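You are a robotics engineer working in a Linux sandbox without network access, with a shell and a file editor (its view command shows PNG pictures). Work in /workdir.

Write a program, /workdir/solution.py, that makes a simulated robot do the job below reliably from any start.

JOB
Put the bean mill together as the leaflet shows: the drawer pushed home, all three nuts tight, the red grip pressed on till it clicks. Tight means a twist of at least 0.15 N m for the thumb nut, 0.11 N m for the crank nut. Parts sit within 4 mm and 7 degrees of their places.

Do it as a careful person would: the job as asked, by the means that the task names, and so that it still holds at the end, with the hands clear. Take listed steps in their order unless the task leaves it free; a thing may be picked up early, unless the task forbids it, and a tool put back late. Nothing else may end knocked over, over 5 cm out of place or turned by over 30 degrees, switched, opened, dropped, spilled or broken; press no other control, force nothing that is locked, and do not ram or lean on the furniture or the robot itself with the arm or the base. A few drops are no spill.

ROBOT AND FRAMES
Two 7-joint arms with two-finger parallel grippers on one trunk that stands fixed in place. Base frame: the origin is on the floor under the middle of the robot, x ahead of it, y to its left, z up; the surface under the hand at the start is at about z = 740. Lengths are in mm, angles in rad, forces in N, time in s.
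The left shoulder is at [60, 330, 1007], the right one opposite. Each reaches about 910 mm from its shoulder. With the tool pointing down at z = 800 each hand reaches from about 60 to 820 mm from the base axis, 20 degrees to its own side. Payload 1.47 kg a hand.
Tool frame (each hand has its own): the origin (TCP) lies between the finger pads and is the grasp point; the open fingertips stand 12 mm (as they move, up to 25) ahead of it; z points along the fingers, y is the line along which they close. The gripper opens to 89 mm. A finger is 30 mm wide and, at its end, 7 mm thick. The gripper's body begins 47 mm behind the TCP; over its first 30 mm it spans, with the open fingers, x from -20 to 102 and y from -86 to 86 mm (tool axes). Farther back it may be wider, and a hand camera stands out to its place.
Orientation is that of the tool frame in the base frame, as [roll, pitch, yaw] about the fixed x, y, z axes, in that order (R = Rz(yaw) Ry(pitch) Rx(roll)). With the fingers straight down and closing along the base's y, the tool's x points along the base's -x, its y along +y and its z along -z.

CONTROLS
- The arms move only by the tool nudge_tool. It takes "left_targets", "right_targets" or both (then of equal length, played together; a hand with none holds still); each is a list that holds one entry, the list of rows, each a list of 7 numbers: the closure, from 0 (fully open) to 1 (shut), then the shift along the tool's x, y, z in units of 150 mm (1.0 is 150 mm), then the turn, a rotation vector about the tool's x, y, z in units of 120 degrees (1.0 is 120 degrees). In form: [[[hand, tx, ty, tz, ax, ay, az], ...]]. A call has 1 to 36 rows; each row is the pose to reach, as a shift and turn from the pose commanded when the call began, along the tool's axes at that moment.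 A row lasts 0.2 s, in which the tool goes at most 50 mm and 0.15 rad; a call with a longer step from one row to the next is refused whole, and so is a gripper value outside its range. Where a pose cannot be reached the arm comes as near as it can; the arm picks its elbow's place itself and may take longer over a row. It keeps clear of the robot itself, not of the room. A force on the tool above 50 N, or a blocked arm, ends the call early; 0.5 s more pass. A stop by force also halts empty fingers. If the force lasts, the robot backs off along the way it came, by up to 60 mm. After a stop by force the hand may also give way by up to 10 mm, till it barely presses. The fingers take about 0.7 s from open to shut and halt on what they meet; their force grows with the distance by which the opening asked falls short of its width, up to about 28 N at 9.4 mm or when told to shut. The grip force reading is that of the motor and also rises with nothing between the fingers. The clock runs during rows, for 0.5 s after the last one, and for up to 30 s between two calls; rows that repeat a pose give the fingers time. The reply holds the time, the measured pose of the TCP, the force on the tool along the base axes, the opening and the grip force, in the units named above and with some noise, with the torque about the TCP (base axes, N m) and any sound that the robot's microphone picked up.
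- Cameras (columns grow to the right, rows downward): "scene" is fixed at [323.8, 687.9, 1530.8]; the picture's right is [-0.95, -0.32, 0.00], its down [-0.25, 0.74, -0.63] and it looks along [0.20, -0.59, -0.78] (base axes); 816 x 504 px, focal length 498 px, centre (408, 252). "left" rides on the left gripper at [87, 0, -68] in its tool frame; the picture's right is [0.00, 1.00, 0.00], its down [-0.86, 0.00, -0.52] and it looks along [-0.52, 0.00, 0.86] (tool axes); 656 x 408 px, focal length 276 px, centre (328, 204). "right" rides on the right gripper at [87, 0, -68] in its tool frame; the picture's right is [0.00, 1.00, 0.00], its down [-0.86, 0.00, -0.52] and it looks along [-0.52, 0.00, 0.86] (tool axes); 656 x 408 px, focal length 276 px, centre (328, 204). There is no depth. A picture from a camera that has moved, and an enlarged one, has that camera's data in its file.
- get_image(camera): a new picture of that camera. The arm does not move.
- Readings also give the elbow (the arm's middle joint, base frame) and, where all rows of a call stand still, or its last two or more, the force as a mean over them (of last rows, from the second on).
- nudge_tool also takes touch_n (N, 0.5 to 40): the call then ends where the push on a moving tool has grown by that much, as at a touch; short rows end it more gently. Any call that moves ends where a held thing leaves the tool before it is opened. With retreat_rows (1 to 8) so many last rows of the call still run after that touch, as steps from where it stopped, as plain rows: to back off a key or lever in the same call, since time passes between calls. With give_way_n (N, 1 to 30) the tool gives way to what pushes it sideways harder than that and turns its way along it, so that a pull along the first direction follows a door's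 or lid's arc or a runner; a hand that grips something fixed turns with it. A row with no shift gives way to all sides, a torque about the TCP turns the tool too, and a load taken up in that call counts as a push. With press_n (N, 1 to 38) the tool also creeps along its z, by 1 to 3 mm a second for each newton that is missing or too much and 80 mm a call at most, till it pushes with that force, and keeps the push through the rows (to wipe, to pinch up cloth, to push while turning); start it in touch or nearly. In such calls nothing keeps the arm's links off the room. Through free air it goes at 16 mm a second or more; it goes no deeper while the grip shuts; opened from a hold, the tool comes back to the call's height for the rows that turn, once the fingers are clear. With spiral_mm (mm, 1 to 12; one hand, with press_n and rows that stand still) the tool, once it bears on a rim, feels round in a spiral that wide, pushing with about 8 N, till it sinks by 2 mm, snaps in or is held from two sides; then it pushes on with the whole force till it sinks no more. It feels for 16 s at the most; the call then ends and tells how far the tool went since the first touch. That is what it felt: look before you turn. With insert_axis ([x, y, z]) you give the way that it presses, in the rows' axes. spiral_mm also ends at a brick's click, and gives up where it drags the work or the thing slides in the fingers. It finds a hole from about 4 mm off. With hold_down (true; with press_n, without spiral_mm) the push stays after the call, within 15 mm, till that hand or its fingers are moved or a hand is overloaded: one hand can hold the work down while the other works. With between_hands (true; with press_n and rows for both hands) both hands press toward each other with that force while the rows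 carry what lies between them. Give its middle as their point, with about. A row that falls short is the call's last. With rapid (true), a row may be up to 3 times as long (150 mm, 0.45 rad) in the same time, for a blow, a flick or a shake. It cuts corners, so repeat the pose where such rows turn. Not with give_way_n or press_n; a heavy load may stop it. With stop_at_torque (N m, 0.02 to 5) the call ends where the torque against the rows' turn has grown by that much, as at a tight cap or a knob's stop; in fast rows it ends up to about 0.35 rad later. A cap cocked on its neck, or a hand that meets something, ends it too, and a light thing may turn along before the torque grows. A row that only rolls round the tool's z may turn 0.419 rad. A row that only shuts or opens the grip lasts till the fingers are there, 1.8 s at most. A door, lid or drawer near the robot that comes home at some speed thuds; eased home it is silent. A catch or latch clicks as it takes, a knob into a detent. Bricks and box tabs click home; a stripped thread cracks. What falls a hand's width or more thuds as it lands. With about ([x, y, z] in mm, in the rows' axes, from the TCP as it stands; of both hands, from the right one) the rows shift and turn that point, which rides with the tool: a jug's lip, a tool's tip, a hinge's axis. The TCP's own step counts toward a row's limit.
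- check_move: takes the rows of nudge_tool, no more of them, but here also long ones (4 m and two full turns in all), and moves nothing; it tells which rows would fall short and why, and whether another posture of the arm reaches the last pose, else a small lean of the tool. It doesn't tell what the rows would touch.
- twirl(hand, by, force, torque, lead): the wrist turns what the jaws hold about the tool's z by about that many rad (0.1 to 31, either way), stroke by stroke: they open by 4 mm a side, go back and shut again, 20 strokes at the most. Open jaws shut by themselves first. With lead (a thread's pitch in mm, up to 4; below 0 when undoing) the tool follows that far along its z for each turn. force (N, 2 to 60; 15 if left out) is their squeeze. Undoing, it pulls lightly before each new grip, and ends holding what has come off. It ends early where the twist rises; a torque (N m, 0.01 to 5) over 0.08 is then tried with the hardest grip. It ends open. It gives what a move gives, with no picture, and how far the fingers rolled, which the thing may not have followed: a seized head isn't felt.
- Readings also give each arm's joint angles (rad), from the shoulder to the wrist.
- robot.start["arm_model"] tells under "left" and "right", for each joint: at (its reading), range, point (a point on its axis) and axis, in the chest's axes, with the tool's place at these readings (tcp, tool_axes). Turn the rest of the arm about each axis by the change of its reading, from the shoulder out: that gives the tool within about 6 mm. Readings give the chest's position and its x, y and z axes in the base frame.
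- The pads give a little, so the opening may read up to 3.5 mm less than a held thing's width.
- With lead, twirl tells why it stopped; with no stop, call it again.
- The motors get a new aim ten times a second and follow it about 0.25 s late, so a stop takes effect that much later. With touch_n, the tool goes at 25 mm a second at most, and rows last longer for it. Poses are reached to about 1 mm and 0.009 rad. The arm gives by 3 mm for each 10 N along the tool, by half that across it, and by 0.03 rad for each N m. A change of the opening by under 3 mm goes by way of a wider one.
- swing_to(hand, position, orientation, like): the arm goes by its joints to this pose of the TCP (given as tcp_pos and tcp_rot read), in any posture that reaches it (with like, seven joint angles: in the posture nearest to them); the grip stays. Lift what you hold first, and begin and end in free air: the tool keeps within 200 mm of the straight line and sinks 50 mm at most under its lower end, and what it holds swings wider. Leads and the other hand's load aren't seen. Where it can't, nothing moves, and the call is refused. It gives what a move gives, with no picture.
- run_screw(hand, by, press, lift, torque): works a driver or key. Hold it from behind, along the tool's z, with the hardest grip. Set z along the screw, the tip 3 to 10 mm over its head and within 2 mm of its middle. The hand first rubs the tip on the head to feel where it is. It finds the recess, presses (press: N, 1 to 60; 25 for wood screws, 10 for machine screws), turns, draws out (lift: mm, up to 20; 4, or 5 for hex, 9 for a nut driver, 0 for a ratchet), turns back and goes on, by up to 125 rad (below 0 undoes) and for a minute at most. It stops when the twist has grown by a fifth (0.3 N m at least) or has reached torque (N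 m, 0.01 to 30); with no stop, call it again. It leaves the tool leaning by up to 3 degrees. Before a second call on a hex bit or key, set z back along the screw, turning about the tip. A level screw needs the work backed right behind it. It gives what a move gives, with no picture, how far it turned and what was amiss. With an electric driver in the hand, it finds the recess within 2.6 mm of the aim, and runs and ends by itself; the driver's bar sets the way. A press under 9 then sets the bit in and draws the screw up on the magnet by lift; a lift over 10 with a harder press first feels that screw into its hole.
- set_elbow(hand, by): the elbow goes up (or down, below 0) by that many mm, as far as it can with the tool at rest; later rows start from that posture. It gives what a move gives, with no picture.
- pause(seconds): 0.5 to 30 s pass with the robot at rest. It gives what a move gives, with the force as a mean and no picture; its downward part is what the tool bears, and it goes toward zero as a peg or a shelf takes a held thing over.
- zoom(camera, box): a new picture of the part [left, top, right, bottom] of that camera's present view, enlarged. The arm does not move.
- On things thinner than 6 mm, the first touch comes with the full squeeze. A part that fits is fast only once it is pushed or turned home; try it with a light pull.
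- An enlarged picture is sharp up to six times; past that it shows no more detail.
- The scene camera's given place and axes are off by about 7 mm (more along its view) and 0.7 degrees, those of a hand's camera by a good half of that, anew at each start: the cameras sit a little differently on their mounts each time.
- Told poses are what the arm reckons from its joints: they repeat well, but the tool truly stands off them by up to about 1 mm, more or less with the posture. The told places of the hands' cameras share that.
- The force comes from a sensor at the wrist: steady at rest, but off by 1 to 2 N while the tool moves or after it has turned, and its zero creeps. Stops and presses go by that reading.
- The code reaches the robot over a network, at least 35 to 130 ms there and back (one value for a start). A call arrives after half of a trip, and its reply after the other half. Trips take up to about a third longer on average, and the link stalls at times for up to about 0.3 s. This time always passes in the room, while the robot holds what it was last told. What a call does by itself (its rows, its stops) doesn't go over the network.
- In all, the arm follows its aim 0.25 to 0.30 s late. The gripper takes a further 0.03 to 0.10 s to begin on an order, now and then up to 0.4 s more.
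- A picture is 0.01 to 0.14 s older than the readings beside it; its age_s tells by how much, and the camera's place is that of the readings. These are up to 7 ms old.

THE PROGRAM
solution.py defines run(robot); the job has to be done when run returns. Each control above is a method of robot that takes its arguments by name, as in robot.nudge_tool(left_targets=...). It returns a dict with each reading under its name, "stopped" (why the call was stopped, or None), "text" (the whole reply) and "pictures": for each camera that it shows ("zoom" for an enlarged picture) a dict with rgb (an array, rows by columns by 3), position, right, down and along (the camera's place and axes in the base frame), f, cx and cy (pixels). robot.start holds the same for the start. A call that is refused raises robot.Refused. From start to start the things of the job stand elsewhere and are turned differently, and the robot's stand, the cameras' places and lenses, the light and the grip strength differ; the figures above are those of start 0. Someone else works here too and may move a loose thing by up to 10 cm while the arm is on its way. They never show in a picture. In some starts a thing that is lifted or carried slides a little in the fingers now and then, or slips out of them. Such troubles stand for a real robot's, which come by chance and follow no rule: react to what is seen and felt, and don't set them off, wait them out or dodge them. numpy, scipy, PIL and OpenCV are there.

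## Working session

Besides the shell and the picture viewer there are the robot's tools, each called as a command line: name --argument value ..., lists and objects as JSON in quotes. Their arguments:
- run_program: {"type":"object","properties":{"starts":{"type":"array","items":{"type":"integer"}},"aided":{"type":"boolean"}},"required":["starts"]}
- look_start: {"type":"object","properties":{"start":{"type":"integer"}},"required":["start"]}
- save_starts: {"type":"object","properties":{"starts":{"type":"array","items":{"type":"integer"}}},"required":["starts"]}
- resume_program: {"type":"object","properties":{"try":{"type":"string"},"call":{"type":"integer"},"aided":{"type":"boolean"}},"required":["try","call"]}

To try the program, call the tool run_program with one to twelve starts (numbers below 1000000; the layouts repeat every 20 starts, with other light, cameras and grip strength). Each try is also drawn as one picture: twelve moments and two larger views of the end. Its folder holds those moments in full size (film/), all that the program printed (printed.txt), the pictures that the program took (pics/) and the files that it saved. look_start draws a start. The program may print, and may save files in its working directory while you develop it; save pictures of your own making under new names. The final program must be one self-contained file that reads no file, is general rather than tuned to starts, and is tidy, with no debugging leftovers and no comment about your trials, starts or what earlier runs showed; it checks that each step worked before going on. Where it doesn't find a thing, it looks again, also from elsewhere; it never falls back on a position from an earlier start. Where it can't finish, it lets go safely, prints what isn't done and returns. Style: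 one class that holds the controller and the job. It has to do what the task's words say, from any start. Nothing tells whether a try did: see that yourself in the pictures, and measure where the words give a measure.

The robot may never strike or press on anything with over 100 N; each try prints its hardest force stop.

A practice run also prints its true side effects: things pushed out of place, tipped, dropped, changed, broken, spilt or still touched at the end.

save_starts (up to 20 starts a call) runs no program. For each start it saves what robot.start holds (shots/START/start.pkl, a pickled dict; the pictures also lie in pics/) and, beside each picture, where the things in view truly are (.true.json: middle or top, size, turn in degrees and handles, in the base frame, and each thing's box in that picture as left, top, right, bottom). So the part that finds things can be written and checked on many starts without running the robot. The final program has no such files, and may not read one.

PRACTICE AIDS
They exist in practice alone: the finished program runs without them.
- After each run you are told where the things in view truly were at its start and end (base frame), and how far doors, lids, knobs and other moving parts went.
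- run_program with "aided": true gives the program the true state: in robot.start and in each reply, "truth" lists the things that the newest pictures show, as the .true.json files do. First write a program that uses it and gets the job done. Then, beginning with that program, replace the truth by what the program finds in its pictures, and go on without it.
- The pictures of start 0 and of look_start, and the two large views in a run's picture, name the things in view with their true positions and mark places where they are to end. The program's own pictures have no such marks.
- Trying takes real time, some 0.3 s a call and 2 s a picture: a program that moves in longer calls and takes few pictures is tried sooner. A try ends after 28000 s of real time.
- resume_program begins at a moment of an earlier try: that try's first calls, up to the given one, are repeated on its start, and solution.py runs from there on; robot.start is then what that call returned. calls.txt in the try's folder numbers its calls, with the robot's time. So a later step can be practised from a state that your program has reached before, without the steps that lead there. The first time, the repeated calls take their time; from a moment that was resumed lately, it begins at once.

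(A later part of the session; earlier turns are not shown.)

```bash
cd /workdir && cat src/e_ctl.py src/f_find.py
```

```text
# ------------------------------------------------------------------------------- the controller

class BeanMill:
    """Controls the robot through the job.

    A step that goes wrong raises RuntimeError; the step is then begun again from a fresh look.
    """

    def __init__(self, robot):
        start = robot.start
        chest = at(*start["chest position"])
        chest[:3, :3] = np.transpose(start["chest axes"])
        self.robot = robot
        self.state = dict(start)
        self.arms = {hand: make_arm(start["arm_model"][hand], chest) for hand in HANDS}
        self.lenses = {hand: make_view(start["pictures"][hand]) for hand in HANDS}
        self.told_mount = {hand: inverse(self.tool(hand)) @ self.lenses[hand].camera for hand in HANDS}
        self.correction = {hand: np.eye(4) for hand in HANDS}
        self.asked = {hand: FULLY_OPEN for hand in HANDS}
        self.held = {hand: None for hand in HANDS}
        self.things = []
        self.table = 740.0
        self.ground = None
        self.fence = np.zeros((1, 3))
        self.sounds = ""

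    # ---------------------------------------------------------------------- readings and moves

    def call(self, control, **arguments):
        try:
            reply = getattr(self.robot, control)(**arguments)
        except self.robot.Refused as refusal:
            raise RuntimeError(f"{control} was refused: {refusal}") from None
        self.state.update(reply)
        self.sounds += reply["text"]
        for hand, load in self.held.items():
            if load:
                load.pose = self.tool(hand) @ load.grasp
                if self.width(hand) < 0.45 * load.hold.width - 0.8:
                    self.held[hand] = None
                    raise RuntimeError(f"the {load.name} slipped out of the fingers")
        return reply

    def tool(self, hand):
        pose = at(*self.state[f"{hand}_tcp_pos"])
        pose[:3, :3] = Rotation.from_euler("xyz", self.state[f"{hand}_tcp_rot"]).as_matrix()
        return pose

    def width(self, hand):
        return self.state[f"{hand}_gripper_width"]

    def force(self, hand):
        return np.array(self.state[f"{hand}_wrist_force"])

    def slack(self, hand, poses):
        return postures(self.arms[hand], poses)[1]

    def play(self, hand, poses, **options):
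        """One call that takes the tool through poses, a row for each."""
        now = inverse(self.tool(hand))
        closure = float(np.clip(1 - self.asked[hand] / FULLY_OPEN, 0, 1))
        rows = []
        for pose in poses:
            shift, spin = difference(np.eye(4), now @ pose)
            rows.append([closure, *(shift / 150).tolist(), *(spin / np.radians(120)).tolist()])
        return self.call("nudge_tool", **{f"{hand}_targets": [rows]}, **options)

    def follow(self, hand, corners, step=40.0, **options):
        """Moves through poses in straight pieces, in as few calls as fit; ends at the first stop."""
        rows, last = [], self.tool(hand)
        for corner in corners:
            shift, spin = difference(last, corner)
            count = int(max(length(shift) / step, length(spin) / 0.13)) + 1
            rows += [nudged(last, shift * k / count, spin * k / count) for k in range(1, count + 1)]
            last = corner
        while True:
            turned = np.array([length(difference(self.tool(hand), row)[1]) for row in rows[:36]])
            count = np.argmax(np.r_[turned, PI] > 2.4)
            reply = self.play(hand, rows[:count], **options)
            rows = rows[count:]
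            if not rows or reply["stopped"] or "out of reach" in reply["text"]:
                return reply

    def shift(self, hand, vector, step=40.0, **options):
        return self.follow(hand, [nudged(self.tool(hand), vector)], step, **options)

    def open_to(self, hand, opening, rows=1):
        self.asked[hand] = opening
        return self.play(hand, [self.tool(hand)] * rows)

    def settle(self, hand, goal, spot=(0, 0, 0)):
        """Corrects the tool's pose until a spot that rides on it is where the goal puts it."""
        for enough in (0.3, 0.4, 0.55, 0.7):
            now = self.tool(hand)
            miss = carry(goal, spot) - carry(now, spot)
            if length(miss * (1, 1, 0.3)) < enough:
                return
            self.play(hand, [nudged(now, miss * 0.8)] * 2)

    def cloud(self, without=()):
        """Points on all that the hands must keep clear of."""
        return np.vstack([self.fence] + [points_of(thing) for thing in self.standing(without)])

    def standing(self, without=()):
        return [thing for thing in self.things if all(thing is not other for other in (*without, *self.held.values()))]

    def crossing(self, hand, start, goal):
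        """The way between two tool poses, round the shoulder and within the wrist's range."""
        shoulder = self.arms[hand].points[0, :2]
        nearest = min(280, length(start[:2, 3] - shoulder), length(goal[:2, 3] - shoulder))
        shift = goal[:3, 3] - start[:3, 3]
        tipping = unit(np.cross(start[:3, 2], goal[:3, 2])) * lean_of(inverse(start) @ goal)
        short, ways = yaw_of(inverse(nudged(start, 0, tipping)) @ goal), []
        for roll in (short, short - np.copysign(2 * PI, short)):
            count = int(max(length(shift) / 28, np.hypot(roll, length(tipping)) / 0.105)) + 1
            way = [nudged(start, shift * s, tipping * s) @ at(yaw=roll * s) for s in np.linspace(0, 1, count + 1)]
            for pose in way:
                out = pose[:2, 3] - shoulder
                pose[:2, 3] = shoulder + out * max(1, nearest / length(out))
            ways.append((np.abs(np.diff(postures(self.arms[hand], way)[0][:, 6])).max() > 3, len(way), way))
        return min(ways, key=lambda entry: entry[:2])[2]

    def cleared(self, hand, poses, margins=16.0):
        """Some tool poses, each raised till the hand and its load clear everything by its margin."""
        load, cloud, result = self.held[hand], self.cloud(), []
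        tree, opening = cKDTree(cloud), max(self.width(hand), self.asked[hand])

        def gap(pose):
            points = carry(pose @ load.grasp, load.shape.cloud) if load else carry(pose, [(0, 0, 20)])
            return min(hand_gap(pose, opening, cloud, 1), tree.query(points, distance_upper_bound=30)[0].min())

        for pose, margin in zip(poses, np.broadcast_to(margins, len(poses))):
            while gap(pose) < margin and pose[2, 3] < self.table + 420:
                pose = raised(pose, 6)
            result.append(pose)
        return result

    def travel(self, hand, goal):
        """Goes to a pose in an arch over all that stands in the way."""
        way = self.crossing(hand, self.tool(hand), goal)
        numbers = np.arange(len(way))
        from_ends = np.array([min(length(pose[:2, 3] - end[:2, 3]) for end in (way[0], goal)) for pose in way])
        way = [raised(pose, max(0, self.table + min(3 * far, 130) - pose[2, 3])) for pose, far in zip(way, from_ends)]
        way = self.cleared(hand, way, np.minimum(8 * np.minimum(numbers, numbers[::-1]), 20))
        heights = maximum_filter1d([pose[2, 3] for pose in way], 3)
        arch = np.minimum(np.maximum.accumulate(heights), np.maximum.accumulate(heights[::-1])[::-1])
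        way = [raised(pose, height - pose[2, 3]) for pose, height in zip(way, arch)]
        reply = self.follow(hand, [way[0], *way, way[-1], goal], 32 if self.held[hand] else 45)
        if reply["stopped"] or length(self.tool(hand)[:3, 3] - goal[:3, 3]) > 5:
            raise RuntimeError(f"the {hand} hand did not get where it was sent")

    # --------------------------------------------------------------------------------- looking

    def camera_at(self, hand, tool):
        """The whole view that a hand's camera has from a tool pose, without a picture."""
        lens = self.lenses[hand]
        return SimpleNamespace(camera=tool @ self.told_mount[hand] @ self.correction[hand], f=lens.f,
                               centre=lens.centre, size=lens.size)

    def look(self, hand, points=None, margin=10.0):
        """Takes a picture, enlarged to some points and a margin round them."""
        if points is None:
            picture = self.call("get_image", camera=hand)["pictures"][hand]
        else:
            whole = self.camera_at(hand, self.tool(hand))
            pixels = np.clip(project(whole, points), 0, whole.size)
            extent = np.ptp(pixels, axis=0) + 2 * margin * pixels_per_mm(whole, np.mean(points, axis=0))
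            half = whole.size / 2 * np.clip((extent / whole.size).max(), 1 / 6, 1)
            middle = np.clip((pixels.min(0) + pixels.max(0)) / 2, half, whole.size - half)
            picture = self.call("zoom", camera=hand, box=np.r_[middle - half, middle + half].tolist())
            picture = picture["pictures"]["zoom"]
        view = make_view(picture, self.correction[hand])
        view.hand, view.covers = hand, [body(finger_shape(self.width(hand)), self.tool(hand)), *self.standing()]
        view.covers += [body(load.shape, load.pose) for load in self.held.values() if load]
        return view

    def calibrate(self, hand):
        """Finds how a camera truly sits on its mount, from where it sees the open fingers."""
        tool, fingers = self.tool(hand), finger_shape(self.width(hand))
        views = [self.look(hand, half, 12) for half in np.array_split(carry(tool, fingers.points), 2)]
        for view in views:
            view.covers = []
        camera = views[0].camera
        depths = [nudged(tool, camera[:3, 2] * depth) for depth in range(-16, 17)]
        seen = search(fingers, depths, disc(14, 0.5) @ camera[:3, :3].T, views, 0.5)
        seen = fit(fingers, seen, views, (5, 5, 5, 0.01, 0.01, 0.01), 1.0)
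        if agreement(fingers, seen, views, 0.1) < 0.3:
            return False
        self.correction[hand] = self.correction[hand] @ inverse(camera) @ tool @ inverse(seen) @ camera
        return True

    def rest_pose(self, hand):
        shoulder = self.arms[hand].points[0]
        side = np.sign(shoulder[1])
        return at(shoulder[0] + 290, shoulder[1] + 110 * side, self.table + 340, PI) @ DOWN

    def unfold(self):
        """Moves both hands aside and up, into the elbow-up posture that all planning assumes."""
        for hand in HANDS:
            self.shift(hand, self.rest_pose(hand)[:3, 3] - self.tool(hand)[:3, 3])
        for hand in HANDS:
            self.swing(hand, self.rest_pose(hand))

    def swing(self, hand, goal):
        self.call("swing_to", hand=hand, position=goal[:3, 3].tolist(),
                  orientation=Rotation.from_matrix(goal[:3, :3]).as_euler("xyz").tolist(),
                  like=postures(self.arms[hand], [goal])[0][0].tolist())

    def make_room_for(self, hand):
        other = HANDS[hand == "left"]
        if length(self.tool(other)[:3, 3] - self.rest_pose(other)[:3, 3]) > 20:
            self.travel(other, self.rest_pose(other))

    # --------------------------------------------------------------------------------- finding

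    def visit(self, hand, x, y, tilt):
        """Takes a hand's camera high above a place."""
        pose = at(x, y, self.table + 345, PI) @ DOWN @ turn(y=tilt)
        self.make_room_for(hand)
        self.asked[hand] = 0 if self.held[hand] else FULLY_OPEN
        self.travel(hand, nudged(pose, (x - (pose @ self.told_mount[hand])[0, 3], 0, 0)))

    def survey(self, offset=0.0, around=None):
        """Pictures of the whole table, or of what lies around a place, from stations moved by an offset."""
        stations = [(hand, y + offset, *row) for number, (hand, y) in enumerate(LANES) for row in ROWS[::(-1) ** number]]
        if around is not None:
            stations = sorted(sorted(stations, key=lambda s: length(around - (np.mean(s[4]), s[1])))[:3])
        views = []
        for hand, y, x, tilt, stretch in stations:
            self.visit(hand, x, y, tilt)
            if around is None:
                views += [self.look(hand, [(a, y + side * b, self.table + 10) for a in stretch for b in (-50, 330)], 0)
                          for side in (-1, 1)]
            else:
                views.append(self.look(hand, [(*around, self.table + 10)], 160))
        return views

    def missing(self):
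        names = list(INVENTORY)
        for thing in self.things:
            names.remove(thing.name)
        return names

    def add(self, name, pose):
        self.things.append(SimpleNamespace(name=name, shape=SHAPES[name], pose=pose, home=pose[:3, 3], fitted=False))
        return self.things[-1]

    def recognise(self, views):
        """Looks for all that is missing in some views, the most striking things first."""
        for thing in self.things:
            blank(thing.shape, thing.pose, views)
        for name in self.missing():
            form = SHAPES[name]
            if name == "spindle":
                holes = [raised(thing.pose, 4) for thing in self.things if thing.name == "block"]
                score, pose = (1, holes[0]) if holes else (0, None)
            else:
                blur = 0.8 + form.radius / 45
                spots = np.mgrid[150:1000:1.7 * blur, -500:600:1.7 * blur].reshape(2, -1).T
                spots = spots[cKDTree(self.cloud()[:, :2]).query(spots, distance_upper_bound=9)[0] > 8]
                score, pose = sightings(form, views, np.c_[spots, np.full(len(spots), self.table)], blur)[0]
            if score > (0.25 if form.radius < 20 else 0.33):
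                blank(form, self.add(name, pose).pose, views)

    def take_stock(self):
        """Calibrates the cameras, finds the things, and notes how far the table is known to be there and free."""
        for hand, y in LANES[::-2]:
            for x, tilt in ((560, 0.55), (420, 0.1), (480, 0.35)):
                self.visit(hand, x, y, tilt)
                if self.calibrate(hand):
                    break
            else:
                raise RuntimeError(f"the {hand} camera could not be calibrated")
        for offset in (0, -60, 60):
            if self.missing():
                self.recognise(self.survey(offset))
        self.thing("stand")
        points = np.vstack([points_of(thing) for thing in self.things])
        self.ground = ConvexHull(points[points[:, 2] < self.table + 3, :2]).equations
        self.fence = surface(box(0, 0, -700, 700, 0, 400), 12) + (points[:, 0].max() + 20, 0, self.table)

    def thing(self, name, fitted=None):
        """A thing by its name, if asked a fitted or a loose one. One that is lost is looked for."""
        for offset in (30, -60, None):
            for thing in self.things:
                if thing.name == name and fitted in (None, thing.fitted):
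                    return thing
            if offset is not None:
                self.recognise(self.survey(offset))
        raise RuntimeError(f"no {name} is to be found")

    def look_around(self, place):
        """Checks the loose things around a place and finds those again that have moved."""
        views = self.survey(around=place)
        for thing in self.standing():
            loose = not thing.fitted and thing.name != "leaflet"
            if loose and length(thing.pose[:2, 3] - place) < 140:
                groups = [[view for view in views if view.hand == hand] for hand in HANDS]
                if not any(self.refit(thing, group, (3, 3, 0, 0, 0, 0.05), 6, least=0.3) for group in groups):
                    self.things = [other for other in self.things if other is not thing]
        for view in views:
            view.covers = view.covers[:1]
        self.recognise(views)

    def refit(self, thing, views, freedom, radius=0.0, guesses=None, least=0.22):
        """Measures a thing anew and tells whether it is there.

        It is taken to be close to its old pose, unless it is seen clearly better at one of some guesses,
        each shifted by up to a radius.
        """
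        form = thing.shape
        freedom = np.multiply(freedom, (1, 1, 1, 1, 1, form.symmetry > 0))
        poses = [fit(form, thing.pose, views, freedom, 1.0)]
        if radius or guesses:
            guess = search(form, guesses or [thing.pose], disc(radius, 0.6), views, 0.5)
            poses.append(fit(form, guess, views, freedom, 0.8))
        scores = [agreement(form, pose, views) - 0.015 * number for number, pose in enumerate(poses)]
        if max(scores) < least:
            return False
        move = poses[np.argmax(scores)] @ inverse(thing.pose)
        for other in self.things:
            if other is thing or thing.name == "stand" and other.fitted:
                other.pose = move @ other.pose
        return True
```

```bash
cd /workdir && cat src/g_handle.py
```

```text
    # -------------------------------------------------------------------------------- planning

    def effort(self, hand, poses, opening, cloud, rise):
        """How awkward it is to come down on each of an array of tool poses; infinite where it can't be done."""
        flat = poses.reshape(-1, 4, 4)
        _, first, back = np.unique(flat.round(2) + 0, axis=0, return_index=True, return_inverse=True)
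        distinct = flat[first]
        joints, slack = postures(self.arms[hand], np.concatenate([distinct, raised(distinct, rise)]))
        slack, (bend, roll) = slack.reshape(2, -1).min(0), np.abs(joints[:len(distinct), 5:].T)
        across = -np.sign(self.arms[hand].points[0, 1]) * distinct[:, 1, 3]
        cost = 3 * np.maximum(0.3 - np.minimum(slack, bend), 0) + 0.15 * roll + np.maximum(across, 0) / 300
        for number, pose in enumerate(distinct):
            possible = slack[number] > 0 and across[number] < 260 and hand_bottom(pose, opening) > self.table + 1
            gap = hand_gap(pose, opening, cloud) if possible else 0
            cost[number] += 12 / gap if gap > 3 else np.inf
        return cost[back.ravel()].reshape(poses.shape[:-2])

    def easiest(self, hands, poses, opening, cloud):
        """The cost, the hand and the pose for the least awkward of some tool poses."""
        costs = np.array([self.effort(hand, np.array(poses), opening, cloud, 60) for hand in hands])
        hand, number = np.unravel_index(costs.argmin(), costs.shape)
        return costs.min(), hands[hand], poses[number]

    def holder(self, part):
        return next((hand for hand in HANDS if self.held[hand] is part), None)

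    def plan(self, part, goals, rise, spare_holds=()):
        """The easiest way to take a part to one of some poses, or None: its cost, hand, hold, grasp and goal."""
        cloud, holder, best = self.cloud([part]), self.holder(part), None
        if holder:
            choices = [(0, holder, part.hold, inverse(part.grasp)[None])]
        else:
            choices = [(4 * abs(tilt) + 3 * number, hand, way, grasps(way, tilt))
                       for number, way in enumerate([HOLDS[part.name], *spare_holds])
                       for tilt in (0, 0.25, -0.25, 0.4, 0.55, -0.55) for hand in HANDS]
        for extra, hand, way, options in choices:
            if best and best.cost < extra + 0.6:
                continue
            taking = 0 if holder else self.effort(hand, part.pose @ options, way.opening, cloud, 70)
            if np.isfinite(taking).any():
                cost = extra + taking + self.effort(hand, np.array(goals)[:, None] @ options, way.width + 9, cloud, rise)
                goal, grasp = np.unravel_index(cost.argmin(), cost.shape)
                if cost.min() < (best.cost if best else np.inf):
                    best = SimpleNamespace(cost=cost.min(), hand=hand, hold=way, grasp=options[grasp], goal=goals[goal])
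        return best

    def room_for(self, thing, pose, others):
        """How far a thing at a pose is from a tree of level points; 0 if it might be off the table."""
        points = carry(pose, thing.shape.cloud[::len(thing.shape.cloud) // 80 + 1])[:, :2]
        on_table = (points @ self.ground[:, :2].T + self.ground[:, 2]).max() < 0
        return min(others.query(points, distance_upper_bound=40)[0].min(), 40) if on_table else 0

    def free_places(self, part, near, taboo):
        """Poses in which a part can stand clear of all else and of some taboo points, the nearest to a place first."""
        others = cKDTree(np.vstack([self.cloud([part]), taboo])[:, :2])
        turns = np.arange(-2, 2) * PI / 4 if part.shape.symmetry > 2 else (0,)
        poses = [at(x, y, self.table, yaw_of(part.pose) + angle) for x, y, _ in disc(400, 20) + (*near, 0) for angle in turns]
        places = [(self.room_for(part, pose, others), pose) for pose in poses]
        places.sort(key=lambda entry: length(entry[1][:2, 3] - near) - 5 * entry[0])
        return [pose for room, pose in places if room > 12]

    # -------------------------------------------------------------------------------- handling

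    def take_hold(self, part, plan):
        hand, way, grasp, planned = plan.hand, plan.hold, plan.grasp, part.pose @ plan.grasp
        clear = points_of(part)[:, 2].max() - hand_bottom(planned, way.opening) + 6
        self.make_room_for(hand)
        self.asked[hand] = way.opening
        self.travel(hand, raised(planned, clear + 25))
        view = self.look(hand, points_of(part))
        turns = np.linspace(-0.08, 0.08, 7) if part.shape.symmetry > 2 and part.shape.radius > 45 else yaws(part.shape, 1.5)
        guesses = [part.pose @ at(yaw=wrapped(angle, part.shape.symmetry or PI)) for angle in turns]
        if not self.refit(part, [view], (3, 3, 0, 0, 0, 0.1), 7, guesses):
            raise RuntimeError(f"the {part.name} is not where it was")
        goal = part.pose @ grasp
        if length(difference(planned, goal)[1]) > 0.3:
            raise RuntimeError(f"the {part.name} is turned otherwise than it seemed")
        self.follow(hand, [raised(goal, clear)])
        if self.follow(hand, [raised(goal, 0.5)], 5, touch_n=6)["stopped"] and self.tool(hand)[2, 3] > goal[2, 3] + 2.5:
            raise RuntimeError(f"the fingers met something on the way to the {part.name}")
        self.open_to(hand, 0, 2)
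        if abs(self.width(hand) + 1 - way.width) > min(3.5, way.width / 2):
            raise RuntimeError(f"the fingers did not close on the {part.name}")
        part.grasp = inverse(self.tool(hand)) @ part.pose
        part.grasp[1, 3] = inverse(grasp)[1, 3]
        part.hold, self.held[hand] = way, part

    def pick_up(self, part, plan):
        if not self.holder(part):
            self.take_hold(part, plan)
            self.look_at_load(plan.hand)
            self.shift(plan.hand, (0, 0, 30), 8)

    def look_at_load(self, hand):
        """Measures how the held part sits in the fingers."""
        part, tool = self.held[hand], self.tool(hand)
        view = self.look(hand, points_of(part), 8)
        slid = [nudged(part.pose, tool[:3, 2] * depth) for depth in range(-6, 11, 2)]
        if not self.refit(part, [view], (1, 1, 0.5, 0.01, 0.01, 0.05), 5, slid, 0.18):
            raise RuntimeError(f"the {part.name} is not seen in the fingers")
        part.grasp = inverse(tool) @ part.pose

    def let_go(self, hand, rise):
        part, self.held[hand] = self.held[hand], None
        self.open_to(hand, part.hold.width + 9, 2)
        self.shift(hand, (0, 0, rise), 15)

    def carry_to(self, hand, poses, step=40.0, **options):
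        """Moves the held part through poses; tells whether it met something."""
        grasp = inverse(self.held[hand].grasp)
        return bool(self.follow(hand, [pose @ grasp for pose in poses], step, **options)["stopped"])

    def hover(self, hand, pose):
        """Brings the held part exactly to a pose."""
        grasp = self.held[hand].grasp
        self.carry_to(hand, [pose], 12)
        self.settle(hand, pose @ inverse(grasp), grasp[:3, 3])

    def set_aside(self, part, near, taboo=np.empty((0, 3))):
        """Stands a part on a free place of the table; tells whether there is a way to."""
        places, spare_holds = self.free_places(part, near, taboo), SPARE_HOLDS.get(part.name, ())
        plans = (self.plan(part, goals, 60, spare_holds) for goals in (places[:4], places[4:40:4], places[40:400:30]) if goals)
        plan = next(filter(None, plans), None)
        if plan is None:
            return False
        self.pick_up(part, plan)
        self.travel(plan.hand, raised(plan.goal, 25) @ inverse(part.grasp))
        self.look_at_load(plan.hand)
        if self.carry_to(plan.hand, [raised(plan.goal, 8)], 4, touch_n=5):
            raise RuntimeError(f"the place for the {part.name} is not free")
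        self.carry_to(plan.hand, [raised(plan.goal, -6)], 1.5, touch_n=4)
        self.let_go(plan.hand, part.shape.height + 20)
        part.pose = plan.goal
        return True

    def slide(self, thing, goals):
        """Slides the stand or the block over the table to one of some poses; tells whether there is a way to."""
        plan, before = self.plan(thing, goals, 60), thing.pose
        if plan is None:
            return False
        self.take_hold(thing, plan)
        self.shift(plan.hand, (plan.goal[:3, 3] - thing.pose[:3, 3]) * (1, 1, 0), 3)
        self.let_go(plan.hand, thing.shape.height - plan.hold.spot[2] + 20)
        for rider in self.standing([thing]):
            if length(rider.pose[:2, 3] - before[:2, 3]) < 10:
                rider.pose = thing.pose @ inverse(before) @ rider.pose
        return True

    def thin_out(self, part):
        """Moves the nearest thing that hems a part in."""
        own = cKDTree(points_of(part)[:, :2])
        for thing in sorted(self.standing([part]), key=lambda other: own.query(points_of(other)[:, :2])[0].min())[:4]:
            if thing.name == "block":
                others = cKDTree(self.cloud([thing, self.thing("spindle")])[:, :2])
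                goals = [at(*thing.home + shift, yaw_of(thing.pose)) for shift in disc(LEEWAY, 6)]
                goals = [goal for goal in goals if self.room_for(thing, goal, others) > 6]
                if goals and self.slide(thing, sorted(goals, key=lambda goal: -self.room_for(thing, goal, own))[:3]):
                    return
            elif thing.name in SEATS and thing.name != "spindle" and not thing.fitted:
                if self.set_aside(thing, thing.pose[:2, 3], disc(60, 10) + part.pose[:3, 3]):
                    return

    def fetch(self, name, goals, rise):
        """Takes up a loose part so that it can go to one of some poses on the stand; gives the hand and that pose."""
        part, stand = self.thing(name, False), self.thing("stand").pose
        for _ in range(4):
            plan = self.plan(part, [stand @ goal for goal in goals], rise)
            if plan:
                self.pick_up(part, plan)
                return plan.hand, inverse(stand) @ plan.goal
            if name == "spindle" or not self.set_aside(part, BETWEEN_HANDS):
                self.thin_out(part)
        raise RuntimeError(f"no hand can take the {name} to its place")
```

```bash
cd /workdir && cat src/h_job.py src/z_run.py dev/devtail.py
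```

```text
    # ------------------------------------------------------------------------------ the drawer

    def measure_stand(self, hand):
        """Measures the stand with the hand that is to work on it, since each arm errs in its own way."""
        stand = self.thing("stand")
        view = self.look(hand, points_of(stand))
        guesses = [stand.pose @ at(yaw=angle) for angle in np.linspace(-0.045, 0.045, 7)]
        if not self.refit(stand, [view], (3, 3, 0, 0, 0, 0.02), 8, guesses):
            raise RuntimeError("the stand is not where it was")
        return view

    def clear_drawer_way(self):
        """Sets aside the parts in front of the slot, and slides the stand off what must stay where it is."""
        stand, drawer = self.thing("stand"), self.thing("drawer")
        way = np.vstack([carry(at(0, y, 15), drawer.shape.cloud) for y in (-97, -60)])
        way = carry(stand.pose, np.vstack([way, surface(box(-48, 48, -138, -60, 30, 75), 5)]))
        fixed = cKDTree(self.cloud([thing for thing in self.things if thing.name not in ("leaflet", "block", "spindle")]))
        own = points_of(stand)[::5]
        shifts = [np.zeros(3), *sorted(disc(LEEWAY, 4) + stand.home - stand.pose[:3, 3], key=length)]
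        shift = max(shifts, key=lambda s: min(7, fixed.query(np.vstack([way, own]) + s, distance_upper_bound=8)[0].min()))
        taboo = np.vstack([way + shift, own + shift]) if shift.any() else way
        for part in self.standing([stand] if shift.any() else [stand, drawer]):
            if part.name in SEATS and part.name != "spindle" and cKDTree(taboo).query(points_of(part))[0].min() < 7:
                self.set_aside(part, part.pose[:2, 3], taboo)
        if length(shift) > 5 and not self.slide(stand, [nudged(stand.pose, shift)]):
            raise RuntimeError("no hand can slide the stand")

    def drawer_at(self, out, height=0.0):
        return self.thing("stand").pose @ SEATS["drawer"].pose @ at(0, -out, height)

    def put_in_drawer(self):
        hand, _ = self.fetch("drawer", [SEATS["drawer"].pose @ at(y=-90)], 80)
        drawer = self.held[hand]
        self.travel(hand, self.drawer_at(90, 60) @ inverse(drawer.grasp))
        self.measure_stand(hand)
        self.look_at_load(hand)
        if self.carry_to(hand, [self.drawer_at(90, 55), self.drawer_at(90, 3)], 5, touch_n=5):
            raise RuntimeError("something lies in front of the slot")
        for height in (1.5, 0, 3):
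            self.hover(hand, self.drawer_at(89, height))
            self.carry_to(hand, [self.drawer_at(42, height)], 3, touch_n=4)
            if length(drawer.pose[:2, 3] - self.drawer_at(42)[:2, 3]) < 12:
                break
            self.carry_to(hand, [self.drawer_at(89, height)], 5)
            self.look_at_load(hand)
        else:
            raise RuntimeError("the drawer does not go into its slot")
        self.shift(hand, (0, 0, -4), 1, touch_n=3)
        self.let_go(hand, 45)
        drawer.fitted = True

    def push_drawer_home(self):
        """Pushes the knob with the edges of the fingers."""
        drawer = self.thing("drawer")
        ways = [at(0, -78, 11, yaw) @ DOWN @ turn(y=tilt) @ at(z=-fingertip(6))
                for yaw in (-PI / 2, PI / 2) for tilt in (0,)]
        cost, hand, pose = self.easiest(HANDS, [drawer.pose @ way for way in ways], 6, self.cloud([drawer]))
        if cost == np.inf:
            raise RuntimeError("no hand can reach the drawer's knob")
        way, out = inverse(drawer.pose) @ pose, length(drawer.pose[:2, 3] - self.drawer_at(0)[:2, 3])
        self.make_room_for(hand)
        self.asked[hand] = 6
        self.travel(hand, self.drawer_at(out + 9, 45) @ way)
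        if self.follow(hand, [self.drawer_at(out + 9) @ way], 5, touch_n=6)["stopped"]:
            raise RuntimeError("the fingers met something in front of the drawer")
        self.follow(hand, [self.drawer_at(8) @ way], 4, touch_n=5)
        self.follow(hand, [self.drawer_at(-6) @ way], 1, touch_n=4)
        self.follow(hand, [self.drawer_at(12) @ way, self.drawer_at(12, 150) @ way, self.drawer_at(40, 170) @ way])
        self.open_to(hand, FULLY_OPEN)
        drawer.pose = self.drawer_at(0)
        views = [self.measure_stand(hand), self.look(hand, carry(drawer.pose, [(0, -50, 20)]), 40)]
        self.refit(drawer, views, (1, 1, 0, 0, 0, 0.005), 1, [self.drawer_at(out) for out in range(45)])
        if length(drawer.pose[:2, 3] - self.drawer_at(0)[:2, 3]) > 3:
            raise RuntimeError("the drawer is not home")

    # -------------------------------------------------------------------------------- stacking

    def on_course(self, name, goal, height):
        """The pose of a part on its way down to a pose on the stand, at a height above that."""
        pose = raised(self.thing("stand").pose @ goal, height)
        if name == "grip":
            pose[:2, 3] = carry(self.thing("crank").pose, (CRANK_ARM, 0, 20))[:2]
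        elif height >= SEATS[name].on_spindle:
            spindle = self.thing("spindle")
            pose[:2, 3] = carry(spindle.pose, (0, 0, min(pose[2, 3] - spindle.pose[2, 3], spindle.shape.height)))[:2]
            if SHAPES[name].symmetry == spindle.shape.symmetry:
                pose = pose @ at(yaw=wrapped(yaw_of(spindle.pose) - yaw_of(pose), spindle.shape.symmetry))
        return pose

    def measure_spindle(self, views):
        spindle = self.thing("spindle")
        braced = any(thing.name == "bridge" and thing.fitted for thing in self.things)
        leans = [turn(*tip / spindle.shape.height) for tip in disc(1.3 if braced else 9, 1.3)]
        if not self.refit(spindle, views, (0.5, 0.5, 0.5, 0.02, 0.02, 0.05), 1,
                          [upright(spindle.pose) @ lean for lean in leans], 0.15):
            raise RuntimeError("the spindle is not seen")
        self.refit(spindle, views, (0.3, 0.3, 0.3, 0.005, 0.005, 0.1), 0.6,
                   [spindle.pose @ at(yaw=angle) for angle in np.linspace(-PI / 4, PI / 4, 19)])

    def aim(self, hand, goal):
        """Carries the held part over its place, and measures that place from two sides and then the part."""
        part, stand = self.held[hand], self.thing("stand")
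        entry = SEATS[part.name].entry

        def mouth():
            return carry(self.on_course(part.name, goal, entry), surface(box(-22, 22, -22, 22, -30, 0), 50))

        def open_view(pose):
            eye = self.camera_at(hand, pose).camera[:3, 3]
            target = carry(self.on_course(part.name, goal, entry), disc(10, 3))
            return in_sight(target, eye, [body(part.shape, pose @ part.grasp)]).mean() + 2 * (self.slack(hand, [pose])[0] > 0)

        top = self.on_course(part.name, goal, entry + 22) @ inverse(part.grasp)
        back, side = unit(top[:3, 0] * (-1, -1, 0)), top[:3, 1]
        offsets = ((70, 0), (60, 40), (60, -40), (0, 60), (0, -60), (-50, 0))
        self.travel(hand, max(self.cleared(hand, [nudged(top, a * back + b * side) for a, b in offsets]), key=open_view))
        self.measure_stand(hand)
        views = [self.look(hand, mouth(), 4)]
        self.travel(hand, self.on_course(part.name, goal, entry + 22) @ inverse(part.grasp))
        views.append(self.look(hand, mouth(), 4))
        if part.name == "grip":
            self.measure_crank(views)
        elif entry > SEATS[part.name].on_spindle:
            self.measure_spindle(views)
        else:
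            self.refit(stand, views, (1, 1, 0.5, 0, 0, 0.003))
        self.look_at_load(hand)

    def lower(self, hand, goal):
        """Lowers the held part by touch. Where it catches, it is lifted a little and tried a little off."""
        part = self.held[hand]
        way = SEATS[part.name]
        start, end = way.entry + 2, way.drop or -4

        def height():
            return part.pose[2, 3] - self.on_course(part.name, goal, 0)[2, 3]

        for ahead, aside, twist in FEELERS:
            if twist and not way.lever:
                continue
            tool = self.tool(hand)
            shift = unit(tool[:3, 0] * (1, 1, 0)) * ahead + tool[:3, 1] * aside
            spin = (0, 0, twist and twist / way.lever)
            levels = [start]
            while levels[-1] > end:
                wary = min(abs(levels[-1] - level) for level in (way.entry, way.on_spindle, 0)) < 5
                levels.append(max(end, levels[-1] - (1.2 if wary else 3)))
            course = [nudged(self.on_course(part.name, goal, level), shift, spin) for level in levels]
            self.hover(hand, course[0])
            self.carry_to(hand, course[1:], 4, touch_n=4)
            if height() < way.drop + 3:
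                return
            start = height() + 5
            self.shift(hand, (0, 0, 5), 3)
            self.look_at_load(hand)
        raise RuntimeError(f"the {part.name} does not go down to its place")

    def check_seated(self, hand, part, pose, tolerance=3.5):
        """Sees that a part sits no higher than it should."""
        part.pose = pose
        view = self.look(hand, points_of(part), 12)
        seen = self.refit(part, [view], (0.4, 0.4, 2, 0, 0, 0.03), 0.6, [raised(pose, z) for z in range(-2, 30)], 0.15)
        return seen and part.pose[2, 3] - pose[2, 3] < tolerance

    def stack(self, name, side=0.0):
        """Puts a part on the mill from above."""
        way, symmetry = SEATS[name], SHAPES[name].symmetry or PI / 12
        pose = at(yaw=side) @ way.pose
        if way.on_spindle < 0:
            pose = pose @ at(yaw=yaw_of(self.thing("spindle").pose) - yaw_of(self.thing("stand").pose))
        goals = [pose @ at(0, 0, way.drop, angle) for angle in np.arange(0, 2 * PI - 0.01, symmetry)]
        hand, goal = self.fetch(name, goals, way.entry - way.drop + 35)
        part, goal = self.held[hand], raised(goal, -way.drop)
        self.aim(hand, goal)
        self.lower(hand, goal)
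        if name == "grip":
            self.press_grip(hand)
        seated = self.on_course(name, goal, 0)
        self.let_go(hand, way.entry - way.drop + 25)
        part.fitted = self.check_seated(hand, part, seated)
        if not part.fitted:
            raise RuntimeError(f"the {name} does not sit in its place")
        if name == "bridge":
            spindle = self.thing("spindle")
            spindle.pose = upright(spindle.pose)

    # -------------------------------------------------------------------------------- the nuts

    def nut_at(self, pose):
        return min((thing for thing in self.things if thing.fitted and thing.name.endswith("nut")),
                   key=lambda nut: length(nut.pose[:3, 3] - pose[:3, 3]))

    def twirl_grasp(self, nut, hands):
        return self.easiest(hands, upright(nut.pose) @ grasps(HOLDS[nut.name], 0), HOLDS[nut.name].opening, self.cloud([nut]))

    def screw(self, name, side, angle, torque, hands=HANDS):
        """Turns a nut by an angle, or till it takes a torque; gives the hand, and whether the nut is down and tight."""
        stand, start = self.thing("stand"), at(yaw=side) @ SEATS[name].pose
        nut = self.nut_at(stand.pose @ start)
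        cost, hand, pose = self.twirl_grasp(nut, hands)
        if cost == np.inf:
            raise RuntimeError(f"no hand can turn the {name}")
        grasp = inverse(upright(nut.pose)) @ pose
        if len(hands) > 1:
            self.make_room_for(hand)
        self.asked[hand] = HOLDS[name].opening
        self.travel(hand, raised(pose, 45))
        self.measure_stand(hand)
        self.refit(nut, [self.look(hand, points_of(nut))], (2, 2, 0, 0, 0, 0), 3)
        goal = upright(nut.pose) @ grasp
        if self.follow(hand, [raised(goal, 20), goal], 5, touch_n=6)["stopped"]:
            raise RuntimeError(f"the fingers met something on the way to the {name}")
        self.settle(hand, goal, (0, 0, 20))
        tight, turned = False, 0.0
        while angle - turned > 0.5 and not tight:
            reply = self.call("twirl", hand=hand, by=min(angle - turned, 30), lead=1, torque=torque)
            self.asked[hand] = self.width(hand)
            turned += max(reply["fingers rolled"], 0.5)
            tight = "torque" in (reply["stopped"] or "")
        sunk = np.clip((stand.pose @ start)[2, 3] - nut.pose[2, 3] + turned / (2 * PI), 0, THREAD)
        self.shift(hand, (0, 0, 45), 15)
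        self.unwind(hand)
        self.measure_stand(hand)
        self.check_seated(hand, nut, raised(stand.pose @ start, -sunk))
        if nut.pose[2, 3] > (stand.pose @ start)[2, 3] - THREAD + 3.5:
            raise RuntimeError(f"the {name} has not gone down its thread")
        return hand, tight

    def unwind(self, hand):
        """Rolls the wrist back from the end of its range."""
        roll, arm = self.state[f"{hand}_joint angles"][6], self.arms[hand]
        back = (np.clip(roll, -1.5, 1.5) - roll) * np.sign(arm.axes[6] @ arm.tool[:3, 2])
        self.play(hand, [self.tool(hand) @ at(yaw=back * k / 6) for k in range(1, 7)])

    def run_down_thumb_nut(self, side):
        """Stops just short of the bridge, which would tip if one nut alone bore on it."""
        start = self.thing("stand").pose @ at(yaw=side) @ SEATS["thumb nut"].pose
        sunk = start[2, 3] - self.nut_at(start).pose[2, 3]
        self.screw("thumb nut", side, 2 * PI * (THREAD - 0.5 - (sunk if sunk > 2.5 else 0)), THUMB_NUT_TORQUE)

    def tighten_thumb_nut(self, side):
        if not self.screw("thumb nut", side, 60, THUMB_NUT_TORQUE)[1]:
            raise RuntimeError("the thumb nut does not come tight")

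    def measure_crank(self, views, step=None):
        crank = self.thing("crank")
        turns = np.arange(0, 2 * PI, step) if step else np.linspace(-0.06, 0.06, 7)
        if not self.refit(crank, views, (1, 1, 0.5, 0, 0, 0.03), 2, [crank.pose @ at(yaw=angle) for angle in turns], 0.15):
            raise RuntimeError("the crank is not seen")

    def tighten_crank_nut(self):
        """The crank turns with its nut, so the other hand's shut fingers stand in its way."""
        stand, crank = self.thing("stand"), self.thing("crank")
        nut = self.nut_at(stand.pose @ SEATS["crank nut"].pose)
        cloud = np.vstack([self.cloud(), carry(stand.pose @ at(z=188), SWEEP)])
        stops = [stand.pose @ at(yaw=side) @ at(70, 0, 178, yaw) @ DOWN @ turn(y=tilt) @ at(z=-20)
                 for side in np.arange(12) * PI / 6 for lean in (0.9, 1.2) for slant in (-0.6, 0, 0.6)
                 for yaw, tilt in ((slant, lean), (slant + PI, -lean))]
        options = []
        for hand, helper in (HANDS, HANDS[::-1]):
            away = unit(self.arms[helper].points[0] - self.arms[hand].points[0])
            cost, _, stop = self.easiest([helper], [stop for stop in stops if stop[:3, 2] @ away < -0.45], 4, cloud)
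            options.append((cost + self.twirl_grasp(nut, [hand])[0], hand, helper, stop))
        cost, hand, helper, stop = min(options, key=lambda option: option[0])
        if cost == np.inf:
            raise RuntimeError("the crank can't be held while its nut is turned")
        self.make_room_for(helper)
        self.asked[helper] = 4
        self.travel(helper, stop)
        _, tight = self.screw("crank nut", 0, 70, CRANK_NUT_TORQUE, [hand])
        self.make_room_for(helper)
        self.follow(helper, [self.tool(helper) @ at(z=-30), raised(self.tool(helper) @ at(z=-30), 70)], 15)
        if not tight:
            raise RuntimeError("the crank nut does not come tight")
        self.make_room_for(hand)
        self.asked[hand] = FULLY_OPEN
        self.travel(hand, raised(self.twirl_grasp(nut, [hand])[2], 60))
        crank.pose = upright(crank.pose)
        self.measure_crank([self.look(hand, carry(crank.pose, arc(90, 10)))], 0.015)

    # -------------------------------------------------------------------------------- the grip

    def press_grip(self, hand):
        """Turns the crank by its grip till it lies along the bridge, and presses the grip on."""
        stand, crank, grip = self.thing("stand"), self.thing("crank"), self.held[hand]
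        swing = wrapped(yaw_of(stand.pose) - yaw_of(crank.pose))
        pins = [carry(crank.pose @ at(yaw=angle), (CRANK_ARM, 0, 0)) for angle in np.linspace(0, swing, 2 + int(abs(swing) * 14))]
        self.carry_to(hand, [nudged(grip.pose, pin - pins[0] + (0, 0, 1)) for pin in pins])
        crank.pose = crank.pose @ at(yaw=swing)
        for force in (10, 16, 22, 28):
            self.play(hand, [self.tool(hand)] * 10, press_n=force)
            if "click" in self.sounds:
                break
        self.play(hand, [self.tool(hand)] * 10, press_n=1)
        fast = self.shift(hand, (0, 0, 5), 0.5, touch_n=3)["stopped"]
        self.shift(hand, (0, 0, -8), 1, touch_n=5)
        if not fast and "click" not in self.sounds:
            raise RuntimeError("the grip does not click on")

    def put_on_grip(self):
        self.sounds = ""
        self.stack("grip", yaw_of(self.thing("crank").pose) - yaw_of(self.thing("stand").pose))

    # --------------------------------------------------------------------------------- the job

    def steps(self):
        stacked = ("bush", "ring burr", "spindle", "cone burr", "auger", "hopper", "bridge")
        return [
            ("unfold the arms", self.unfold),
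            ("find the parts", self.take_stock),
            ("clear the drawer's way", self.clear_drawer_way),
            ("put in the drawer", self.put_in_drawer),
            ("push the drawer home", self.push_drawer_home),
            *((f"put on the {name}", self.stack, name) for name in stacked),
            ("put on the first thumb nut", self.stack, "thumb nut", PI),
            ("put on the second thumb nut", self.stack, "thumb nut", 0),
            ("run the first thumb nut down", self.run_down_thumb_nut, PI),
            ("tighten the second thumb nut", self.tighten_thumb_nut, 0),
            ("tighten the first thumb nut", self.tighten_thumb_nut, PI),
            ("put on the crank", self.stack, "crank"),
            ("put on the crank nut", self.stack, "crank nut"),
            ("tighten the crank nut", self.tighten_crank_nut),
            ("press on the grip", self.put_on_grip),
        ]

    def recover(self):
        """Gets the hands free after a mishap, and sees what has changed where it happened."""
        hand = min(HANDS, key=lambda side: self.tool(side)[2, 3])
        place = self.tool(hand)[:2, 3]
        for side in sorted(HANDS, key=lambda side: -self.tool(side)[2, 3]):
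            if not self.held[side] and self.asked[side] == 0:
                self.open_to(side, min(self.width(side) + 10, FULLY_OPEN), 2)
            self.follow(side, self.cleared(side, [raised(self.tool(side), 10)], 8), 10)
        if not self.held[hand]:
            self.look_around(place)

    def persist(self, action, *arguments):
        """Tries a step several times; tells whether it worked."""
        for attempt in range(5):
            try:
                if attempt:
                    self.recover()
                action(*arguments)
                return True
            except RuntimeError as trouble:
                self.report(f"Trouble: {trouble}.")
        return False

    def report(self, text):
        print(text)

    def withdraw(self):
        for hand in HANDS:
            load = self.held[hand]
            if load:
                self.set_aside(load, load.pose[:2, 3])
        for hand in HANDS:
            self.make_room_for(hand)

    def assemble(self):
        steps = self.steps()
        while steps and self.persist(*steps[0][1:]):
            steps.pop(0)
        self.persist(self.withdraw)
        self.report("Not done: " + "; ".join(step[0] for step in steps) if steps else "The bean mill is assembled.")


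def run(robot):
    BeanMill(robot).assemble()

# ---------------- development only
import pickle,time,zlib,base64,traceback
np.set_printoptions(suppress=True,linewidth=200,precision=2)
def show(p): return f"{p[:3,3].round(1)} yaw {np.degrees(yaw_of(p)):.1f} lean {np.degrees(lean_of(p)):.1f}"
NAMES={'mill stand':('stand',(0,10)),'meal drawer':('drawer',(0,9.5)),'bearing bush':('bush',(0,0)),'mill spindle':('spindle',(0,0)),'cone burr':('cone burr',(0,0)),'ring burr':('ring burr',(0,0)),'feed auger':('auger',(0,0)),'bean hopper':('hopper',(0,0)),'bearing bridge':('bridge',(0,0)),'mill crank':('crank',(-37,0)),'thumb nut':('thumb nut',(0,0)),'crank nut':('crank nut',(0,0)),'crank grip':('grip',(0,0)),'spindle block':('block',(-24,0))}
def true_pose(t):
    n,o=NAMES[t['name']];return n,at(*t['centre'][:2],t['foot_top_z'][0],np.radians(t['yaw']))@at(*o)
LEAF=SHAPES['leaflet']
def things_from_truth(truth):
    T=[SimpleNamespace(name=a,shape=SHAPES[a],pose=p,fitted=False) for a,p in [true_pose(t) for t in truth if t['name'] in NAMES]]
    return T+[SimpleNamespace(name='leaflet',shape=LEAF,pose=at(*t['centre'][:2],740,np.radians(t['yaw'])),fitted=False) for t in truth if t['name']=='mill leaflet']
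LOG=[];D=SimpleNamespace(n=0,pics=0,views=[],fits=[])
def log(*a):
    s=' '.join(str(x) for x in a)
    with open('log.txt','a') as f: f.write(s+'\n')
def rel(a,b):
    d,r=difference(a,b);return f"{d.round(1)} {np.degrees(r).round(1)}"
class Dev(BeanMill):
    k=0
    def call(self,control,**a):
        try: return super().call(control,**a)
        except RuntimeError as e:
            if 'refused' in str(e): log('  REFUSED',str(e)[:300])
            raise
        finally: self.note(control,a,self.state)
    def note(self,control,a,r):
        D.n+=1
        extra=[l for l in r['text'].split('\n') if not l.startswith(('left','right','chest','time_s','stopped','picture','truth')) and l.strip()]
        if control in('zoom','get_image'):
            D.pics+=1
            if any('sound' in l or 'hear' in l for l in extra): log('  PIC',extra)
            return
        h=a.get('hand') or ('left' if 'left_targets' in a else 'right')
        opts=' '.join(f'{k}={v:.3g}' for k,v in a.items() if 'targets' not in k and k not in('hand','like','position','orientation','insert_axis'))
        f=sys._getframe(2)
        while f.f_code.co_name in('play','follow','shift','carry_to','call'): f=f.f_back
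        log(f"  #{D.n} t{r.get('time_s',0):.0f} {f.f_code.co_name} {h[0]} {self.tool(h)[:3,3].round(1)} w{self.width(h)} F{self.force(h).round(1)}"+(f" T{np.round(self.state[h+'_wrist_torque'],2)}" if control=='twirl' else '')+(f" J{np.round(self.state[h+'_joint angles'],1)} e{self.state[h+'_elbow'][2]:.0f}" if f.f_code.co_name in('travel','unwind') else ''),opts,(r['stopped'] or '').replace('the force on the tool changed by as much as was asked','TOUCH').split('; the commanded')[0],' | '.join(extra)[:300])
    def look(self,hand,*a,**k):
        v=super().look(hand,*a,**k);v.number=D.pics
        D.views.append(dict(number=D.pics,hand=hand,tool=self.tool(hand),width=self.width(hand),correction=self.correction[hand],things=[(t.name,t.pose) for t in self.things],truth=self.state.get('truth'),step=self.k))
        return v
    def refit(self,thing,views,*a,**k):
        before=thing.pose;ok=super().refit(thing,views,*a,**k);T=[t for t in self.state.get('truth') or [] if t['name'] in NAMES and NAMES[t['name']][0]==thing.name];err=''
        if T:
            t=min(T,key=lambda t:length(t['centre']-thing.pose[:3,3]));q=true_pose(t)[1]
            mid=carry(thing.pose,(*-np.array(NAMES[t['name']][1]),thing.shape.height/2))
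            err=f" ERR {(mid-t['centre']).round(1)} yaw {np.degrees(wrapped(yaw_of(thing.pose)-yaw_of(q),thing.shape.symmetry or 1e-9)):.0f} truetilt {t['tilt']}"
        log(f" fit {thing.name} in {sys._getframe(1).f_code.co_name} pics {[v.number for v in views]} {'ok' if ok else 'FAILED'} {agreement(thing.shape,thing.pose,views):.2f} moved {rel(before,thing.pose)} -> {show(thing.pose)}"+err)
        D.fits.append(dict(name=thing.name,pics=[v.number for v in views],pose=thing.pose,before=before,ok=ok,held=bool(self.holder(thing)),where=sys._getframe(1).f_code.co_name))
        return ok
    def add(self,name,pose): log(' found',name,show(pose));return super().add(name,pose)
    def take_hold(self,part,plan): log(f' plan {part.name} {plan.hand} cost {plan.cost:.1f} tilt {np.arcsin(plan.grasp[2,0]):.2f}');super().take_hold(part,plan)
    def report(self,text): log('!!',text);print(f"t{self.state['time_s']:.0f} k{self.k}",text[:90])
    def steps(self): return super().steps()[self.k:globals().get('STOP')]
    def persist(self,action,*a):
        if self.k>1: self.save()
        log('=== STEP',self.k,action.__name__,*a,f'real {time.time()-T0:.0f}');ok=super().persist(action,*a);self.k+=1;return ok
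    def save(self):
        d={k:v for k,v in self.__dict__.items() if k!='robot'}
        d['state']={k:v for k,v in self.state.items() if k!='pictures'};d['sounds']=''
        for v in self.lenses.values(): v.channels=v.free=None;v.fields={}
        for t in self.things: t.shape=None
        pickle.dump(d,open(f'state{D.n}.pkl','wb'))
        for t in self.things: t.shape=SHAPES[t.name]
        log('SAVED',D.n)
    @classmethod
    def begin(cls,robot):
        if 'RESUME' in globals():
            m=cls.__new__(cls);m.__dict__=pickle.loads(zlib.decompress(base64.b64decode(RESUME)));m.robot=robot;m.state.update(robot.start);D.n=RESUME_N
            for t in m.things: t.shape=SHAPES[t.name]
            return m
        return cls(robot)
import sys;T0=time.time()
def main(m): m.assemble()
def run(robot):
    m=Dev.begin(robot)
    try: main(m)
    except Exception:
        log(traceback.format_exc());print(traceback.format_exc()[-600:])
    pickle.dump((D.views,D.fits,robot.start.get('truth')),open('log.pkl','wb'))
```

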